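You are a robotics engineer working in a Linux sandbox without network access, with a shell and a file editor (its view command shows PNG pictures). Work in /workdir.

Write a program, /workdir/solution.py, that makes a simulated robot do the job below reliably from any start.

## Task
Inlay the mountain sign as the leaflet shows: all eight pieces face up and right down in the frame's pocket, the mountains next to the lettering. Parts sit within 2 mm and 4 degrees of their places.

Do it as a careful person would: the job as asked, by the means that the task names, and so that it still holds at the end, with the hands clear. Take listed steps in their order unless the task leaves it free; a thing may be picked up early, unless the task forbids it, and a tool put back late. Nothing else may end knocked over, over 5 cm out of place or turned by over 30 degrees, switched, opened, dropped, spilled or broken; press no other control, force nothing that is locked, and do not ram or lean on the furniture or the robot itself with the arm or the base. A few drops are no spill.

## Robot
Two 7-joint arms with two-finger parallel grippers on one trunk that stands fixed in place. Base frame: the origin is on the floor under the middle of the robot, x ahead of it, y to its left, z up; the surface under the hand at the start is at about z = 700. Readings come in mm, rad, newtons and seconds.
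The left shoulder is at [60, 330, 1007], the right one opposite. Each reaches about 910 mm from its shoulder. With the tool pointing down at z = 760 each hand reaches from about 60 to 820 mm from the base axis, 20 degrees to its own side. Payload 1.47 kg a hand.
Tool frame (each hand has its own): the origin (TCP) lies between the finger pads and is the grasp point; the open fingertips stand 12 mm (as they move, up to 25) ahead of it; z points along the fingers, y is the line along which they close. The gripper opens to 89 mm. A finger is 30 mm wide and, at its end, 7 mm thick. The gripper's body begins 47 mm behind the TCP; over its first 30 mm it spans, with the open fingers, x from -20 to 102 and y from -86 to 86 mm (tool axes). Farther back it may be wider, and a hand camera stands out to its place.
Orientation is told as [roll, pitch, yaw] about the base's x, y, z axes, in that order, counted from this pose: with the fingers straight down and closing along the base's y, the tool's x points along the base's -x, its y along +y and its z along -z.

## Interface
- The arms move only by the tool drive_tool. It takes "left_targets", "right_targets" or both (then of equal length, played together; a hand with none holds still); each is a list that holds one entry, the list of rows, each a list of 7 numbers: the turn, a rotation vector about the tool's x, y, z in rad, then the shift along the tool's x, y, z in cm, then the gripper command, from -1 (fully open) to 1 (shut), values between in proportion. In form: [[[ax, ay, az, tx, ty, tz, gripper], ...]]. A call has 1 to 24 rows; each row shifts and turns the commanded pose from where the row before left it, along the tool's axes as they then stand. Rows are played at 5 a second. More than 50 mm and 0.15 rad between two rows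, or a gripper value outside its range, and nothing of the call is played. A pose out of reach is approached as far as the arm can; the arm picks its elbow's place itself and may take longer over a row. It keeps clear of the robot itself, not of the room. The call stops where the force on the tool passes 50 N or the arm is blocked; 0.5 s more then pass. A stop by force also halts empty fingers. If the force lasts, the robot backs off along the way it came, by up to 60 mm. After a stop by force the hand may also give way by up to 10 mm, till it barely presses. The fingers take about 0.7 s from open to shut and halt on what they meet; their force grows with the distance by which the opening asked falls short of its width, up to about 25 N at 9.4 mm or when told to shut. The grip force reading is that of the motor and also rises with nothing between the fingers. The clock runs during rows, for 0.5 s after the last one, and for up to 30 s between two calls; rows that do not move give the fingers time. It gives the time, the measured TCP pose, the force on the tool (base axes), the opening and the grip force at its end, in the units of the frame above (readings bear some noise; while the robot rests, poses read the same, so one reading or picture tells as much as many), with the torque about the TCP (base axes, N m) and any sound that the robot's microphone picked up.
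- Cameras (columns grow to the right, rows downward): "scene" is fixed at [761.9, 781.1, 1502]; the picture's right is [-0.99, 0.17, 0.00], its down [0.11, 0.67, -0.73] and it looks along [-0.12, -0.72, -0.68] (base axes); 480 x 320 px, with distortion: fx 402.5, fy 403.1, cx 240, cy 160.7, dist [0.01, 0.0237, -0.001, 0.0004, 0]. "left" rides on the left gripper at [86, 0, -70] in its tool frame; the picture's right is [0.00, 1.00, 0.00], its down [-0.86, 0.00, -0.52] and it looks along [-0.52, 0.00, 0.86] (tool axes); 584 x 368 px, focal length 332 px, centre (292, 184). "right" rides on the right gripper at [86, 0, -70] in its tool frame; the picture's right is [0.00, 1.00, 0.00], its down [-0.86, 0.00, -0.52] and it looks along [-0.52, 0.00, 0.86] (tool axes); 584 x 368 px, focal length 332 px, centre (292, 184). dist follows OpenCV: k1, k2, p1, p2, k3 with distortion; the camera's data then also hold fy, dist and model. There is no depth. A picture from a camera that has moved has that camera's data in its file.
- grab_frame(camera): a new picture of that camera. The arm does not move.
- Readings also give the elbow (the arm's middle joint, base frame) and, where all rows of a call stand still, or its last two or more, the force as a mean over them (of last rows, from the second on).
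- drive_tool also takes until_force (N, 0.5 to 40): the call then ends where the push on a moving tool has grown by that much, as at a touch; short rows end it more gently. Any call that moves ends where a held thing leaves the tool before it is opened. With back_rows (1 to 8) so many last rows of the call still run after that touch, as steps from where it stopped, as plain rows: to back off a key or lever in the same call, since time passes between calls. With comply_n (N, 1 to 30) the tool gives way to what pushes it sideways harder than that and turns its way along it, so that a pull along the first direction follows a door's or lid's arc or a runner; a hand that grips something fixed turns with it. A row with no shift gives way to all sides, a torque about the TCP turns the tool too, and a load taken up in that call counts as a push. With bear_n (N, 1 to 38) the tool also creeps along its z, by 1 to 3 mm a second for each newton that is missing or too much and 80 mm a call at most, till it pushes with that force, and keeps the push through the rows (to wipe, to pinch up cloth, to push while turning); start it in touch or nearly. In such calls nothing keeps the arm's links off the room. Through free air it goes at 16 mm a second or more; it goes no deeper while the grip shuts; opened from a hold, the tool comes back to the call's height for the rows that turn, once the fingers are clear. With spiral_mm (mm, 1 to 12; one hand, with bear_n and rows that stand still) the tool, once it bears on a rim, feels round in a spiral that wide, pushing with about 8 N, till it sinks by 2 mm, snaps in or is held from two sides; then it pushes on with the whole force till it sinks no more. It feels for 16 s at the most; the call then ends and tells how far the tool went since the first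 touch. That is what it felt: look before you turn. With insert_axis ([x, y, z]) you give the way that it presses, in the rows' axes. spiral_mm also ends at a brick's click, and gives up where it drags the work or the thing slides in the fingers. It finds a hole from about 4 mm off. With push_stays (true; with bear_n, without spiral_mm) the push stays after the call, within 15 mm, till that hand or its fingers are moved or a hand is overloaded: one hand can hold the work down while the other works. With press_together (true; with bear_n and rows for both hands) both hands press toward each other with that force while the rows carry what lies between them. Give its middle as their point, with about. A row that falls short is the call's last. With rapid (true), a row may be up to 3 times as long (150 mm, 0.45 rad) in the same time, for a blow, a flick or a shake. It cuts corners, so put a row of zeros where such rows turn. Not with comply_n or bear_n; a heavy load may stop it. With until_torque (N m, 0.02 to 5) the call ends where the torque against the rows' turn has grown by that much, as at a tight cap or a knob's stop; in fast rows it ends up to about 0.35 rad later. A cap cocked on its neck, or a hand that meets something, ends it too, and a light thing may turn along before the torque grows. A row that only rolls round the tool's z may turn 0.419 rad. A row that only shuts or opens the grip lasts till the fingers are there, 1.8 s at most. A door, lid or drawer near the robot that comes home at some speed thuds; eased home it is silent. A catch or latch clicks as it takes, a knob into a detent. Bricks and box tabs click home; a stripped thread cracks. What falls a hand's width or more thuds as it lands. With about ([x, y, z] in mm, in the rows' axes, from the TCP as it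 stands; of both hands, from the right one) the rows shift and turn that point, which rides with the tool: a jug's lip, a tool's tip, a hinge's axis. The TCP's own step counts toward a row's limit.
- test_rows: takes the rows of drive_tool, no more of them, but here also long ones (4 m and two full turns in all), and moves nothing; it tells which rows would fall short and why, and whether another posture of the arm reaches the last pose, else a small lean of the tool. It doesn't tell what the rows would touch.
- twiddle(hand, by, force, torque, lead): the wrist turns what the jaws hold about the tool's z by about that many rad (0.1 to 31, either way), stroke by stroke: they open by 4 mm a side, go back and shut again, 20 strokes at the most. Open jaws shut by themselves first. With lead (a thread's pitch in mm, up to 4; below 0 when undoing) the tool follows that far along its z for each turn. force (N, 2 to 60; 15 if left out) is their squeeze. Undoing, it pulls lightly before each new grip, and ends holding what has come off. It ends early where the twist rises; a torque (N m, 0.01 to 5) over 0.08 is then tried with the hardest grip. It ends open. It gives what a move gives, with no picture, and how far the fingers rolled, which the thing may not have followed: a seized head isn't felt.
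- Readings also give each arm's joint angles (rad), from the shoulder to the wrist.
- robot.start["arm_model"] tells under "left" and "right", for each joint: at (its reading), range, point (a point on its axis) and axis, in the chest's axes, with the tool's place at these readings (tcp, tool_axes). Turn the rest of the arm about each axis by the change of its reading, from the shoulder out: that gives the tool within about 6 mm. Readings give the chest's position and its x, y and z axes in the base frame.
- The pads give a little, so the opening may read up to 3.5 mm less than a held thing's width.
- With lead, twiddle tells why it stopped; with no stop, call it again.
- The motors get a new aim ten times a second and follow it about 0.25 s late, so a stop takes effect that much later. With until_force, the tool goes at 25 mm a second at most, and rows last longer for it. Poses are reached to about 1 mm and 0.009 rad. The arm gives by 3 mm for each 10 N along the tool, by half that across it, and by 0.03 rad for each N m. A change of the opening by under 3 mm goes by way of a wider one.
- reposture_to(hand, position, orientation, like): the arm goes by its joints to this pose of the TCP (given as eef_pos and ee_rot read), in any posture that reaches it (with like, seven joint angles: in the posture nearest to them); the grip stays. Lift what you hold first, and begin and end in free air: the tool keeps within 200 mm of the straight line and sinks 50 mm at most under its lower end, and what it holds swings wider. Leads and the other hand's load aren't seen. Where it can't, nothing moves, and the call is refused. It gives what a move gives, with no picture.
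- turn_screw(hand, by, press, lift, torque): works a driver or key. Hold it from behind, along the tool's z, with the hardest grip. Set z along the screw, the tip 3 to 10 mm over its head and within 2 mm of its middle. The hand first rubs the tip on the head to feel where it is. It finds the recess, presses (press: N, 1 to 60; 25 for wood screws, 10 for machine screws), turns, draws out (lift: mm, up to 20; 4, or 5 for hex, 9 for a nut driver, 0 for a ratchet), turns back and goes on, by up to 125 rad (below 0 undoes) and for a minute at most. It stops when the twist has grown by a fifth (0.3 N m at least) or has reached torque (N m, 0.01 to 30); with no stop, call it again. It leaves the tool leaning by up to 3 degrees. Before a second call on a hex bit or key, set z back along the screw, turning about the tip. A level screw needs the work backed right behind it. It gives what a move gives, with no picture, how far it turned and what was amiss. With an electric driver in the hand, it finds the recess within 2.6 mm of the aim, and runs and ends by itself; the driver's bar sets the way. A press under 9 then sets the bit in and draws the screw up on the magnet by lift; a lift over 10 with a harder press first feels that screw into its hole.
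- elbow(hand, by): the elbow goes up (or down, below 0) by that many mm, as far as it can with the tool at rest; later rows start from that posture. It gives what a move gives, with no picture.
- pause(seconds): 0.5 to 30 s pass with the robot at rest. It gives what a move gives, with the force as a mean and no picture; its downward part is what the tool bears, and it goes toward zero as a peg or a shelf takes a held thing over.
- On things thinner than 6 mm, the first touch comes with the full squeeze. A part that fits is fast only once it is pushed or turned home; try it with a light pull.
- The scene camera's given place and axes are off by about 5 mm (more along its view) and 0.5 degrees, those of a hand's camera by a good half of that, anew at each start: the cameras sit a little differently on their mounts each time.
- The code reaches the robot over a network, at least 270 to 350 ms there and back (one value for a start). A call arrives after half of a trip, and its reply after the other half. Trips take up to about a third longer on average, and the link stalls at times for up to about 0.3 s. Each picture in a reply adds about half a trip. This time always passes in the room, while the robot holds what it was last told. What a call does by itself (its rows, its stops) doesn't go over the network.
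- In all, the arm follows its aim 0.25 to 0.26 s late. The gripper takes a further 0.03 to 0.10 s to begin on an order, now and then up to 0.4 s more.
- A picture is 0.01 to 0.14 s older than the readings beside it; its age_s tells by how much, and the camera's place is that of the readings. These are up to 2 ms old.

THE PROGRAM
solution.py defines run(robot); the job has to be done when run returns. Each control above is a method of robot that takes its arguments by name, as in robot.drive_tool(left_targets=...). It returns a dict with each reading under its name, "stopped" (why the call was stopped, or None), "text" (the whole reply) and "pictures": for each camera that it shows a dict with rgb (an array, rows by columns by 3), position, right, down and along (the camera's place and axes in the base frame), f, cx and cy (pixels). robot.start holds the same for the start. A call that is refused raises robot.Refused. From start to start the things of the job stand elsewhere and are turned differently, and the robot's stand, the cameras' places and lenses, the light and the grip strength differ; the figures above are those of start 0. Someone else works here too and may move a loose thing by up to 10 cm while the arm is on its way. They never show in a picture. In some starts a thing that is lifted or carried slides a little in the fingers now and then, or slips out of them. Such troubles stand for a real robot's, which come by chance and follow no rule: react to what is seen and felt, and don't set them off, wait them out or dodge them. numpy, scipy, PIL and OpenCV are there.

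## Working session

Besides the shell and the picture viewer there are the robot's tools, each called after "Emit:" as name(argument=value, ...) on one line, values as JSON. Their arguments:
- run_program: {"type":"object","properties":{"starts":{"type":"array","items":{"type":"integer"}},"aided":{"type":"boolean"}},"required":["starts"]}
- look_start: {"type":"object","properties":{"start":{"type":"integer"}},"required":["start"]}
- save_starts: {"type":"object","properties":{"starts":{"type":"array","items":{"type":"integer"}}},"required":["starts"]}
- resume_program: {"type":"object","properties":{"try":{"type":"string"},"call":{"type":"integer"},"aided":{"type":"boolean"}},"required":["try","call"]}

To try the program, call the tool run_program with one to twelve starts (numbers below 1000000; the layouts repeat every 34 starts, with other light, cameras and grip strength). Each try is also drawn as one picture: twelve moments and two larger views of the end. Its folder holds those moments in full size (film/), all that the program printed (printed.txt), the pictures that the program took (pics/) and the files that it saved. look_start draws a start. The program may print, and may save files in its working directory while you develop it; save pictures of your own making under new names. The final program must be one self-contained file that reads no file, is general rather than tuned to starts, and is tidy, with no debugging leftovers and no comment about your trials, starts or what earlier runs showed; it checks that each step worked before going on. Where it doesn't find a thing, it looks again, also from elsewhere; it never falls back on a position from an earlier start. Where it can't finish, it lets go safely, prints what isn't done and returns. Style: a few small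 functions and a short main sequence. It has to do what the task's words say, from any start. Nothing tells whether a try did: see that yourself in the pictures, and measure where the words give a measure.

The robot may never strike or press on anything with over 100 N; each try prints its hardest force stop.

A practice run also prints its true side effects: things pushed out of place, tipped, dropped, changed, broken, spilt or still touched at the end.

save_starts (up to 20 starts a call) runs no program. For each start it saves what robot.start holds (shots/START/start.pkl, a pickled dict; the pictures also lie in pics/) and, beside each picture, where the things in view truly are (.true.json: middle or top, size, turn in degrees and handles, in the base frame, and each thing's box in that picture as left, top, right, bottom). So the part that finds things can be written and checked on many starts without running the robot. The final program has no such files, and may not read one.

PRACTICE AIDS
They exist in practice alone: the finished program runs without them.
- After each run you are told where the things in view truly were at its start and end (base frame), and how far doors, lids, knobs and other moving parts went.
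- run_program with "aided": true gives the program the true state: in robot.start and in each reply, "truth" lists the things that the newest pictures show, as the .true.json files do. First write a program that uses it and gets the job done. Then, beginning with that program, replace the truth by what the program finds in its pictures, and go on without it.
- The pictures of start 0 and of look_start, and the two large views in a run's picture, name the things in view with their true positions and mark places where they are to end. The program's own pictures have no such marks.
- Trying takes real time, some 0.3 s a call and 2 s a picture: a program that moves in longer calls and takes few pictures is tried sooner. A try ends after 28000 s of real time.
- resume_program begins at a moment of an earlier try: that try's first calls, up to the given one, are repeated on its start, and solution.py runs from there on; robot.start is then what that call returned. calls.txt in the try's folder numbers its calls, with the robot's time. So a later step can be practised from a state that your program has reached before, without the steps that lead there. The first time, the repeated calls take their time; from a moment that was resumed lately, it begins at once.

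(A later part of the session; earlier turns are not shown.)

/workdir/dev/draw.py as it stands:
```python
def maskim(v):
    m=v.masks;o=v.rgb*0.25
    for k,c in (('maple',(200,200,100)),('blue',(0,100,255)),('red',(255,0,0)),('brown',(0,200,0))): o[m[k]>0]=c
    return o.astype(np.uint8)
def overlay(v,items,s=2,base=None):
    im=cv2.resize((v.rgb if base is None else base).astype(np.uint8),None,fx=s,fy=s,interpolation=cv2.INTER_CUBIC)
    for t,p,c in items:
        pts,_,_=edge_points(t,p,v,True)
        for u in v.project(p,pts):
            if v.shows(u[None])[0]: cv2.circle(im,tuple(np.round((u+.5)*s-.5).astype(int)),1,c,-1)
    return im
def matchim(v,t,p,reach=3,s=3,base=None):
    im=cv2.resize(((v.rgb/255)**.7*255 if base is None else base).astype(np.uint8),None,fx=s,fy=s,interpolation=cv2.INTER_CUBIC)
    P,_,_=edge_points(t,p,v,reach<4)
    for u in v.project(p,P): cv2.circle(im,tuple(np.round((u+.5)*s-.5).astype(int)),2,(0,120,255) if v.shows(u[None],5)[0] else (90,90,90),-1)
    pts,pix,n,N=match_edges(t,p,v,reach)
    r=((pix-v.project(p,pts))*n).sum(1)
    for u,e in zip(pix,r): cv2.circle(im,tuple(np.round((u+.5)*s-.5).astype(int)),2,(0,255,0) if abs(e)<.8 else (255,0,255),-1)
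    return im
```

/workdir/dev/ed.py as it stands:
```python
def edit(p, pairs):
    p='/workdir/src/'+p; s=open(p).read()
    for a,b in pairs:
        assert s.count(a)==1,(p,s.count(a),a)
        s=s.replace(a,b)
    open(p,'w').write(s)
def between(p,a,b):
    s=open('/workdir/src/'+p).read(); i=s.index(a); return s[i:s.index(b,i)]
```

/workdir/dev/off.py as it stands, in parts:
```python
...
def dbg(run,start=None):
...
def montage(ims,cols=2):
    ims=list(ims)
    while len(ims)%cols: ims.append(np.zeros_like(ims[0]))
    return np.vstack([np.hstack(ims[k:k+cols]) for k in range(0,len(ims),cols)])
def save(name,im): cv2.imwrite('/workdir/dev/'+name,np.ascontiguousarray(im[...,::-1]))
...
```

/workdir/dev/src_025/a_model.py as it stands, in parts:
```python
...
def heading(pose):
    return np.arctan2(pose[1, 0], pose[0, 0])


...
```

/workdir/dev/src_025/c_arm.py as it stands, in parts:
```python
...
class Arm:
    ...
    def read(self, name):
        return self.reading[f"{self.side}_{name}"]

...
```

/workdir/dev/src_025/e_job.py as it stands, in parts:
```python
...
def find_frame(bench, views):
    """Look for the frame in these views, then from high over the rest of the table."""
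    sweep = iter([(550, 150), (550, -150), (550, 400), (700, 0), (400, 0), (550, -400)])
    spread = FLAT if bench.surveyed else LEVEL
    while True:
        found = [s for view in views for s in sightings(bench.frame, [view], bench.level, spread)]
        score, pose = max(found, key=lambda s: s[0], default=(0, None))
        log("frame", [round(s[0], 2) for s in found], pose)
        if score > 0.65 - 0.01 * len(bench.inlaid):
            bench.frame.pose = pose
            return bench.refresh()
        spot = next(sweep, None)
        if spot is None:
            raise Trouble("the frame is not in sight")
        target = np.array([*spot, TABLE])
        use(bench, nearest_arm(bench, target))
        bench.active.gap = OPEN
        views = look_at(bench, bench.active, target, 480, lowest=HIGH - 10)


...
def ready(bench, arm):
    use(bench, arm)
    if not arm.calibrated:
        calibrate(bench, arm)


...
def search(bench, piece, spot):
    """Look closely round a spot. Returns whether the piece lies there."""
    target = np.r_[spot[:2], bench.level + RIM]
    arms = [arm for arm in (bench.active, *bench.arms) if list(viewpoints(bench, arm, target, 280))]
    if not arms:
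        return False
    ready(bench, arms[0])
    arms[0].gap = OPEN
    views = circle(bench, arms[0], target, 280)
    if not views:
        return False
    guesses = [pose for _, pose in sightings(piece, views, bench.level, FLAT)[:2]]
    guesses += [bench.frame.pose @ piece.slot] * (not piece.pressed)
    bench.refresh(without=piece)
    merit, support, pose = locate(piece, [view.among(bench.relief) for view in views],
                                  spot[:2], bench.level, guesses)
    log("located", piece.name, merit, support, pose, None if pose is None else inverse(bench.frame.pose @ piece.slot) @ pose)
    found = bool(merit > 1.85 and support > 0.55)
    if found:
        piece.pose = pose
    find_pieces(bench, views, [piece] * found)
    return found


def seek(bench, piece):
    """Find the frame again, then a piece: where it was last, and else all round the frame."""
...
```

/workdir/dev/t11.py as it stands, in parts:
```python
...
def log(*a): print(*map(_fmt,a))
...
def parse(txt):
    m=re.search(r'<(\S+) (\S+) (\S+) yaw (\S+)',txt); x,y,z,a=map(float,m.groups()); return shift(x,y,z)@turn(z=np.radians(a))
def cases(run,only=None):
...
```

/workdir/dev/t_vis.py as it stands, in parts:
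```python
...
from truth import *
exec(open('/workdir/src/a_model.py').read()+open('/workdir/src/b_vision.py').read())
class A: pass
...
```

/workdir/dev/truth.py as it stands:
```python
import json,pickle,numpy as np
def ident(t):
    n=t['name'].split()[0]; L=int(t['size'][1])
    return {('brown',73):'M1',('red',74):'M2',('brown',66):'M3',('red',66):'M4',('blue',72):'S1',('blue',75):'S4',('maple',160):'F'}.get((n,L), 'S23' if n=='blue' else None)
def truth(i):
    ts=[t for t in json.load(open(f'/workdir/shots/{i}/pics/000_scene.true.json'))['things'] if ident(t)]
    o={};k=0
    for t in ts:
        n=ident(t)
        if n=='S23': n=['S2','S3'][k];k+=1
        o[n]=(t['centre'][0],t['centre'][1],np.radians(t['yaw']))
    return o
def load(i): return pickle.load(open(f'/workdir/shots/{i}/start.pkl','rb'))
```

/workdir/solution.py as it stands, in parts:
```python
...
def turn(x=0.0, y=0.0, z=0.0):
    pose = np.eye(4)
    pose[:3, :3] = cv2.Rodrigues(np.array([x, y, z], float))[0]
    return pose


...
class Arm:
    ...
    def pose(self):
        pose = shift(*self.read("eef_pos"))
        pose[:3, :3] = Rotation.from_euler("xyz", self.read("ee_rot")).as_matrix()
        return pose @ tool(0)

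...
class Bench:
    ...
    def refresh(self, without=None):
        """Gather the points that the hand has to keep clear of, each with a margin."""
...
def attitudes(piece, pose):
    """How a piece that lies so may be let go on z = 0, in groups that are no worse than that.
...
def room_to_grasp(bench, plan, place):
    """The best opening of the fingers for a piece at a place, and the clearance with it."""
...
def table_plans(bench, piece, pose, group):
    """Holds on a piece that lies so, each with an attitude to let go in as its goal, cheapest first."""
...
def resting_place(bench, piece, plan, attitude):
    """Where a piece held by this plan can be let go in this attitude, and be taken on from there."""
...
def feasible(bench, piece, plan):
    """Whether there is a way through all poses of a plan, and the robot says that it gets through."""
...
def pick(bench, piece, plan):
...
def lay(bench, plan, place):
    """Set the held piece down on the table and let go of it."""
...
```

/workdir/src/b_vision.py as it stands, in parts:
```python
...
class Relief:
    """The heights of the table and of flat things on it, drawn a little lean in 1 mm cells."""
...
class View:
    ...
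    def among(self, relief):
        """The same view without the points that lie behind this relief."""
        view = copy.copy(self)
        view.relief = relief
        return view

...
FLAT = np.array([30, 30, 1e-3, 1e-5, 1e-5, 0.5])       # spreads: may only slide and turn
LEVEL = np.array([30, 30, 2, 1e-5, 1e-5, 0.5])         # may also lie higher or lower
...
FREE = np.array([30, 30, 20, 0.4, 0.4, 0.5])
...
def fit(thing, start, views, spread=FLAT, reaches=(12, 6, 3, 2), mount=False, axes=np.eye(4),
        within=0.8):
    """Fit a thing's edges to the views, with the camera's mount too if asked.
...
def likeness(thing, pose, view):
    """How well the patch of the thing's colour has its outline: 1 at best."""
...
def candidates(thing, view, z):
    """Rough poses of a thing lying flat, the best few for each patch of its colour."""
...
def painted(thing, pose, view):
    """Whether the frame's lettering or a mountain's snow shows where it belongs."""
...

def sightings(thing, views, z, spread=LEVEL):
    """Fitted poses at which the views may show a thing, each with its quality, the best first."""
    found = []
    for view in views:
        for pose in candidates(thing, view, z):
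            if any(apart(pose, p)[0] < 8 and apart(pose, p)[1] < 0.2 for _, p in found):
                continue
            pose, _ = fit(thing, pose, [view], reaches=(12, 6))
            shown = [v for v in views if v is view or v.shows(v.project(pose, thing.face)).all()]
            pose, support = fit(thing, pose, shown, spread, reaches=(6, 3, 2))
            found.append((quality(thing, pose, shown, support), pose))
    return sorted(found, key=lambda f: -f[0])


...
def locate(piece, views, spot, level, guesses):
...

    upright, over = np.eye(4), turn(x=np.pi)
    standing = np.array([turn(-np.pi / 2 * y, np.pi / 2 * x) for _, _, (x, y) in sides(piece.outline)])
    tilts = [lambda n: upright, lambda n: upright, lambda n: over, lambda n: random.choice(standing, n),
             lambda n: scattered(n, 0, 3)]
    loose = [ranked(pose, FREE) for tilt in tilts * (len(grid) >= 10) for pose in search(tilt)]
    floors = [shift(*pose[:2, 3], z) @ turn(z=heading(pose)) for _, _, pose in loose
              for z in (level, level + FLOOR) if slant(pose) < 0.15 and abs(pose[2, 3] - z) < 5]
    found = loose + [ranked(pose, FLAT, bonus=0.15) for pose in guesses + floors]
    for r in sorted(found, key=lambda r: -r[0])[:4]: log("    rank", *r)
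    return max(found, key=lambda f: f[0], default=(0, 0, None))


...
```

```bash
cd /workdir && cat > dev/t20.py <<'EOF'
exec(open('/workdir/dev/off.py').read())
b,V,d=dbg('026_start34')
v=[v for v in V if v.n==645][0]
ims=[v.rgb.astype(np.uint8),maskim(v)]
for p in candidates(b.frame,v,699.6): print(p[:3,3],np.degrees(heading(p)),likeness(b.frame,p,v))
p,s=fit(b.frame,b.frame.pose,[v],FLAT,(6,3,2)); print(p[:3,3],s,likeness(b.frame,p,v),painted(b.frame,p,v))
p,s=fit(b.frame,b.frame.pose,[v],FLAT,(12,6)); print(p[:3,3],s,likeness(b.frame,p,v),painted(b.frame,p,v))
b,V,d=dbg('026_start56')
ims+=[v.rgb.astype(np.uint8) for v in V if 326<v.n<358]
print([v.n for v in V if 320<v.n<360])
save('m.png',montage(ims,3))
EOF
python3 dev/t20.py; grep -A22 "^\[32[0-9].*DROP" runs/026_start56/printed.txt | cut -c1-170
```

```text
[599.8  -98.66 699.6 ] -120.00000000000001 0.29021719098091125
[ 609.74 -103.29  699.6 ] 59.99999999999999 -0.0009487047791481018
[ 587.61 -116.09  699.63] 0.5602409638554217 0.7988345623016357 True
[ 588.28 -115.52  699.63] 0.8421052631578947 0.8034658432006836 True
[325, 328, 331, 334, 348, 351, 354, 357]
[321 581s] DROP blue sky piece 2 8 14 [-88.32 -17.69  46.01]
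Looking again: let go on purpose.
[324 588s]   at left <557.3 -84.3 956.3 az 30.0 z 0.00,0.00> stretch 604 roll 1.92/1.89
[325 588s] frame [0.84 0.00 0.00] <653.5 -31.1 699.2 yaw -135.4 tilt 0.0,0.0>
[327 594s]   at left <691.7 1.2 898.7 az 119.8 z 0.19,-0.34> stretch 571 roll 0.82/0.87
[330 599s]   at left <625.5 -48.5 881.3 az 30.3 z 0.13,0.07> stretch 599 roll 1.92/1.92
[334 602s]     rank 2.41 0.81 <710.4 81.4 699.2 yaw -134.4 tilt -5.1,-2.4>
[334 602s]     rank 2.41 0.81 <710.3 81.4 699.2 yaw -134.3 tilt -5.1,-2.4>
[334 602s]     rank 2.41 0.81 <710.3 81.4 699.2 yaw -134.3 tilt -5.1,-2.4>
[334 602s]     rank 2.41 0.81 <710.4 81.4 699.2 yaw -134.4 tilt -5.1,-2.4>
[334 602s] located blue sky piece 2 2.41 0.81 <710.4 81.4 699.2 yaw -134.4 tilt -5.1,-2.4> <-101.5 -79.0 -13.0 yaw 1.0 tilt -5.1,-2.4>
[334 602s] found blue sky piece 4 0.85 <593.8 107.8 699.2 yaw -126.2 tilt -0.0,-0.0>
[334 602s] found blue sky piece 3 0.81 <761.1 105.1 699.2 yaw -136.6 tilt -0.0,-0.0>
[334 602s] PLAN blue sky piece 2 left 5.63 69.30 87.30 <-2.0 -6.2 28.0 az 22.5 z -0.23,-0.09> <438.5 -26.2 699.2 yaw -135.4 tilt 0.0,0.0>
[337 628s]   at left <699.9 65.6 785.2 az -111.9 z 0.12,0.32> stretch 624 roll -1.84/-1.55
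[341 636s]   gentle 2.10 4.40
[342 637s] gripped 69.40 69.30 <1.3 0.7 -1.8 yaw 0.2 tilt -0.1,-0.2> [-1.10 0.60 4.30]
Looking again: the fingers missed the blue sky piece 2.
[348 647s] frame [0.84 0.00 0.00] <656.0 -34.4 699.2 yaw -137.9 tilt -0.0,-0.0>
[350 652s]   at left <732.8 85.4 897.6 az -165.2 z 0.19,0.05> stretch 614 roll -0.69/-0.59
[353 657s]   at left <712.0 165.6 881.1 az -90.0 z -0.00,-0.15> stretch 600 roll -1.71/-1.57
[356 661s]   at left <690.4 59.1 924.9 az -134.7 z 0.34,0.34> stretch 593 roll -1.55/-1.36
[357 661s]     rank 2.80 0.82 <710.5 80.7 700.6 yaw -134.8 tilt 1.2,0.5>
```

View /workdir/dev/m.png

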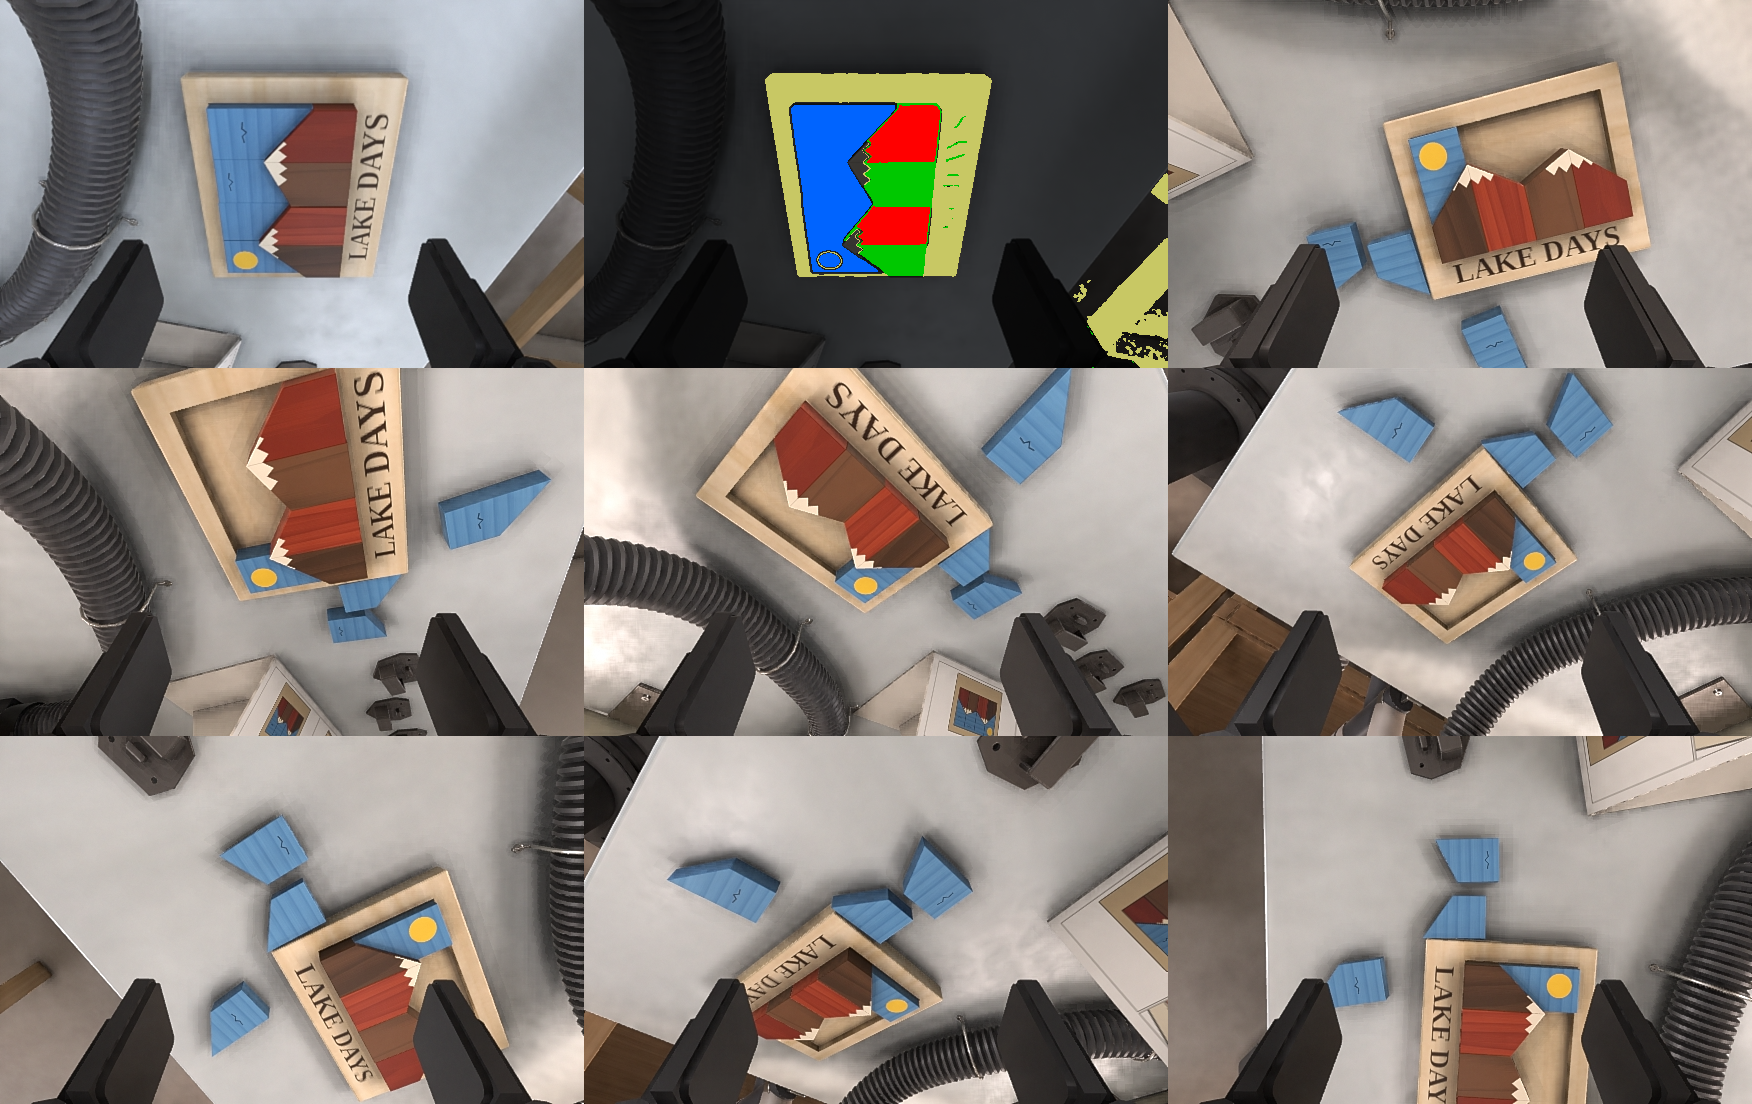

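```bash
cd /workdir && cat dev/t11.py; grep -E "located|^\[[0-9]+ [0-9]+s\] (mount|calibrated)" runs/026_start56/printed.txt | cut -c1-150
```

```text
# replay every locate of some runs
exec(open('/workdir/dev/off.py').read())
exec(open('/workdir/dev/logpatch.py').read().split("_S=")[0])
import re
def log(*a): print(*map(_fmt,a))
def wire(v,items,s=2):
    im=cv2.resize(v.rgb.astype(np.uint8),None,fx=s,fy=s,interpolation=cv2.INTER_CUBIC)
    for t,pp,c in items:
        for j,(a_,b_,_,_) in enumerate(t.edges):
            q=(v.project(pp,np.array([a_,b_]))+.5)*s-.5
            cv2.line(im,tuple((q[0]*8).astype(int)),tuple((q[1]*8).astype(int)),c if j%3==0 else (0,255,255),1,cv2.LINE_AA,3)
    c=(v.project(items[0][1],items[0][0].corners).mean(0)*s).astype(int)
    return window(im,c-150,(300,300))
def parse(txt):
    m=re.search(r'<(\S+) (\S+) (\S+) yaw (\S+)',txt); x,y,z,a=map(float,m.groups()); return shift(x,y,z)@turn(z=np.radians(a))
def cases(run,only=None):
    b,V,d=dbg(run); th={t.name:t for t in b.pieces}
    for p in b.pieces: p.pose=None
    cur=None
    for line in open(f'/workdir/runs/{run}/printed.txt'):
        m=re.match(r'\[(\d+) \d+s\] (\w+) (.*)',line)
        if not m: continue
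        n,kind,rest=int(m[1]),m[2],m[3]
        if kind in('frame','calibrated') and '<' in rest: b.frame.pose=parse(rest[rest.rindex('<'):])
        name=next((k for k in th if rest.startswith(k)),None)
        if kind=='PLAN': cur=th[name]
        if kind=='found' and not (only and n in only and th[name] is cur): th[name].pose=parse(rest)
        if (kind=='located' and not only) or (only and n in only and kind in('found','located') and th[name] is cur):
            piece=th[name]
            for j,p in enumerate(b.pieces): p.inlaid=j<b.pieces.index(piece)
            b.refresh()
            k=max(k for k,v in enumerate(V) if v.n<=n); views=V[k-2:k+1]
            views[0].arm.mount=d['views'][k]['mount']
            spot=np.mean([v.point_at(v.centre,720) for v in views],axis=0)[:2]
            yield b,piece,views,spot,n,line
if __name__=='__main__':
    ims=[]
    for spec in sys.argv[2:]:
        run,_,only=spec.partition(':')
        for b,piece,views,spot,n,line in cases(run,[int(x) for x in only.split(',')] if only else None):
            print(run,line[:130].strip())
            rel=Relief([t for t in [b.frame,*b.pieces] if t is not piece and t.pose is not None],b.level)
            t=time.time(); sc,sup,pose=locate(piece,[v.among(rel) for v in views],spot,b.level,[b.frame.pose@piece.slot])
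            print('  t',round(time.time()-t,1),flush=True)
            ims+=[wire(v,[(piece,pose,(255,255,0))]) for v in views]
    save(sys.argv[1],montage(ims,6))
[78 109s] mount 0.93 <653.6 -31.6 699.9 yaw -135.4 tilt -0.0,-0.0>
[81 118s] calibrated right 0.93 <1.1 -1.6 1.0 yaw -0.0 tilt -0.0,0.4> <653.7 -31.5 699.3 yaw -135.4 tilt -0.0,-0.0>
[92 154s] mount 0.93 <654.2 -31.9 699.3 yaw -135.3 tilt -0.0,-0.0>
[92 154s] calibrated left 0.93 <0.3 -0.8 -0.3 yaw -0.3 tilt 0.1,0.0> <654.2 -31.9 699.3 yaw -135.3 tilt -0.0,-0.0>
[116 194s] located brown mountain piece 1 2.66 0.84 <602.5 -15.9 721.0 yaw -122.5 tilt -1.7,0.4> <82.6 -32.1 8.6 yaw 12.7 tilt -1.7,0.4>
[167 288s] located red mountain piece 2 2.74 0.95 <656.2 157.1 699.9 yaw -145.1 tilt -1.3,-1.2> <-113.1 -120.0 -12.5 yaw -9.8 tilt -1.3,-1.2>
[213 380s] located brown mountain piece 3 2.58 0.85 <551.5 24.3 701.1 yaw -168.6 tilt -1.5,-0.9> <12.3 -97.1 -11.2 yaw -33.3 tilt -1.5,-0.9>
[334 602s] located blue sky piece 2 2.41 0.81 <710.4 81.4 699.2 yaw -134.4 tilt -5.1,-2.4> <-101.5 -79.0 -13.0 yaw 1.0 tilt -5.1,-2.4>
[357 661s] located blue sky piece 2 2.80 0.82 <710.5 80.7 700.6 yaw -134.8 tilt 1.2,0.5> <-99.7 -87.7 -11.6 yaw 3.1 tilt 1.2,0.5>
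[434 818s] located blue sky piece 3 2.12 0.89 <687.8 -25.6 737.1 yaw -137.7 tilt -0.9,-0.4> <-53.5 -20.4 24.8 yaw -2.3 tilt -0.9,-0.4>
```

```bash
cd /workdir && cat > dev/t23.py <<'EOF'
src=open('/workdir/dev/t11.py').read().split("if __name__")[0]
exec(src)
for b,piece,views,spot,n,line in cases('026_start56'):
    if n not in (167,213,357): continue
    print(line[:130])
    rel=Relief([t for t in [b.frame,*b.pieces] if t is not piece and t.pose is not None],b.level)
    vs=[v.among(rel) for v in views]
    p=parse(line); p[2,3]=b.level
    q,s=fit(piece,p,vs,FLAT,(4,3,2)); log('flat',q,s,[fit(piece,q,[v],FLAT,(2,))[1] for v in vs])
    q2,s=fit(piece,p,vs,FREE,(4,3,2)); log('free',q2,s)
    for v in vs: log('   single',fit(piece,q,[v],FLAT,(4,3,2))[0], v.hand, v.arm.side)
EOF
python3 dev/t23.py
```

```text
[167 288s] located red mountain piece 2 2.74 0.95 <656.2 157.1 699.9 yaw -145.1 tilt -1.3,-1.2> <-113.1 -120.0 -12.5 yaw -9.8 tilt
flat <656.0 157.1 699.3 yaw -145.2 tilt -0.0,-0.0> 0.83 [0.81 0.88 0.82]
free <656.2 157.1 699.9 yaw -145.1 tilt -1.3,-1.2> 0.95
   single <656.1 157.1 699.3 yaw -145.1 tilt -0.0,-0.0> <664.6 51.5 898.5 az 104.7 z 0.05,-0.18> left
   single <656.2 157.4 699.3 yaw -144.8 tilt -0.0,-0.0> <599.4 15.2 880.6 az 45.0 z 0.10,0.11> left
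   single <655.8 157.1 699.3 yaw -145.4 tilt -0.0,-0.0> <652.9 64.1 927.4 az 59.7 z -0.14,-0.26> left
[213 380s] located brown mountain piece 3 2.58 0.85 <551.5 24.3 701.1 yaw -168.6 tilt -1.5,-0.9> <12.3 -97.1 -11.2 yaw -33.3 tilt 
flat <551.1 25.2 699.2 yaw -167.6 tilt 0.0,-0.0> 0.69 [0.74 0.85 0.86]
free <550.9 24.6 700.4 yaw -167.7 tilt -0.2,-0.9> 0.82
   single <550.6 25.4 699.2 yaw -167.6 tilt 0.0,-0.0> <624.8 -51.9 899.0 az 104.8 z 0.05,-0.19> left
   single <551.3 25.3 699.2 yaw -167.6 tilt -0.0,-0.0> <547.9 -70.5 880.3 az 30.1 z 0.14,0.08> left
   single <550.3 24.8 699.2 yaw -167.9 tilt 0.0,-0.0> <613.7 -40.5 927.0 az 60.0 z -0.15,-0.25> left
[357 661s] located blue sky piece 2 2.80 0.82 <710.5 80.7 700.6 yaw -134.8 tilt 1.2,0.5> <-99.7 -87.7 -11.6 yaw 3.1 tilt 1.2,0.5>

flat <710.2 80.6 699.2 yaw -134.4 tilt 0.0,-0.0> 0.72 [0.73 0.94 0.76]
free <710.5 80.7 700.6 yaw -134.8 tilt 1.2,0.5> 0.81
   single <709.6 80.9 699.2 yaw -133.4 tilt 0.0,-0.0> <732.8 85.4 897.6 az -165.2 z 0.19,0.05> left
   single <710.7 80.0 699.2 yaw -134.7 tilt 0.0,-0.0> <712.0 165.6 881.1 az -90.0 z -0.00,-0.15> left
   single <710.8 81.2 699.2 yaw -135.2 tilt 0.0,-0.0> <690.4 59.1 924.9 az -134.9 z 0.33,0.34> left
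```

```bash
cd /workdir && cat > /tmp/e3.py <<'EOF'
exec(open('/workdir/dev/ed.py').read())
edit('b_vision.py',[('bonus=0.15)','bonus=0.2)'),
('def sightings(thing, views, z, spread=LEVEL):','def sightings(thing, views, z, spread=LEVEL, guesses=()):'),
('        for pose in candidates(thing, view, z):\n','        for pose in [*guesses, *candidates(thing, view, z)]:\n')])
edit('e_job.py',[('merit > 1.85','merit > 1.65'),
('''    spread = FLAT if bench.surveyed else LEVEL
    while True:
        found = [s for view in views for s in sightings(bench.frame, [view], bench.level, spread)]
''','''    spread, last = (FLAT, [bench.frame.pose]) if bench.surveyed else (LEVEL, [])
    while True:
        found = [s for view in views for s in sightings(bench.frame, [view], bench.level, spread, last)]
''')])
EOF
python3 /tmp/e3.py; cat > dev/main_xflip.py <<'EOF'

# ---- practice only: turn some pieces face down first, to try the recovery
_inlay=inlay; _F={}
def inlay(bench,piece):
    rng=_F.setdefault('rng',np.random.default_rng(int(abs(bench.frame.pose[0,3]*1000))%9973))
    if piece.name not in _F and piece.pose is not None:
        _F[piece.name]=1
        if rng.random()<0.45:
            for q in (1,2):
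                group=attitudes(piece,turn(x=np.pi))[q]
                bench.refresh(without=piece); done=False
                plans=[]
                for plan in table_plans(bench,piece,piece.pose,group):
                    free,plan.gap=room_to_grasp(bench,plan,piece.pose)
                    if free>3: plans.append(plan)
                    if len(plans)>12: break
                for plan in plans:
                    bench.refresh(without=piece)
                    plan.goal=resting_place(bench,piece,plan,plan.goal)
                    if plan.goal is None: continue
                    bench.refresh(); ready(bench,plan.arm); bench.refresh(without=piece)
                    if feasible(bench,piece,plan):
                        log("FLIP",piece.name,q,plan.arm.side,plan.width,plan.grasp,plan.goal)
                        bench.plan=plan; pick(bench,piece,plan); lay(bench,plan,plan.goal); seek(bench,piece); done=True; break
                if not done: break
    return _inlay(bench,piece)
EOF
./build.sh; cat dev/main_xflip.py >> solution.py; cat > dev/brief.sh <<'EOF'
#!/bin/sh
# one line per event of some runs
for r in "$@"; do echo "== $r"; grep -E "Looking again|TIGHT|nudge|STOP|Not done|Giving|located|PLAN|FLIP|slid |laid|test:" /workdir/runs/$r/printed.txt | grep -v "on purpose\|STOP.*left the tool" | sed -E 's/(blue|brown|red) (sky|mountain) piece /\2/; s/Looking again/!!/; s/mountain/M/; s/sky/S/' | awk '{ if ($3=="located") {print $1,"loc",$4,$5,$6,$9,$10,$11,$12,$13} else if ($3=="PLAN"||$3=="FLIP") {print $1,$3,$4,$5,$6,$7,$8,($NF=="None"?"slot":"table " $(NF-4) " " $(NF-1) " " $NF)} else if ($3=="laid") {print "laid",$4,$5,$6} else print substr($0,1,120) }' | tr '\n' '|' | cut -c1-4500; echo; done
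EOF
chmod +x dev/brief.sh
```

```text
(no output)
```

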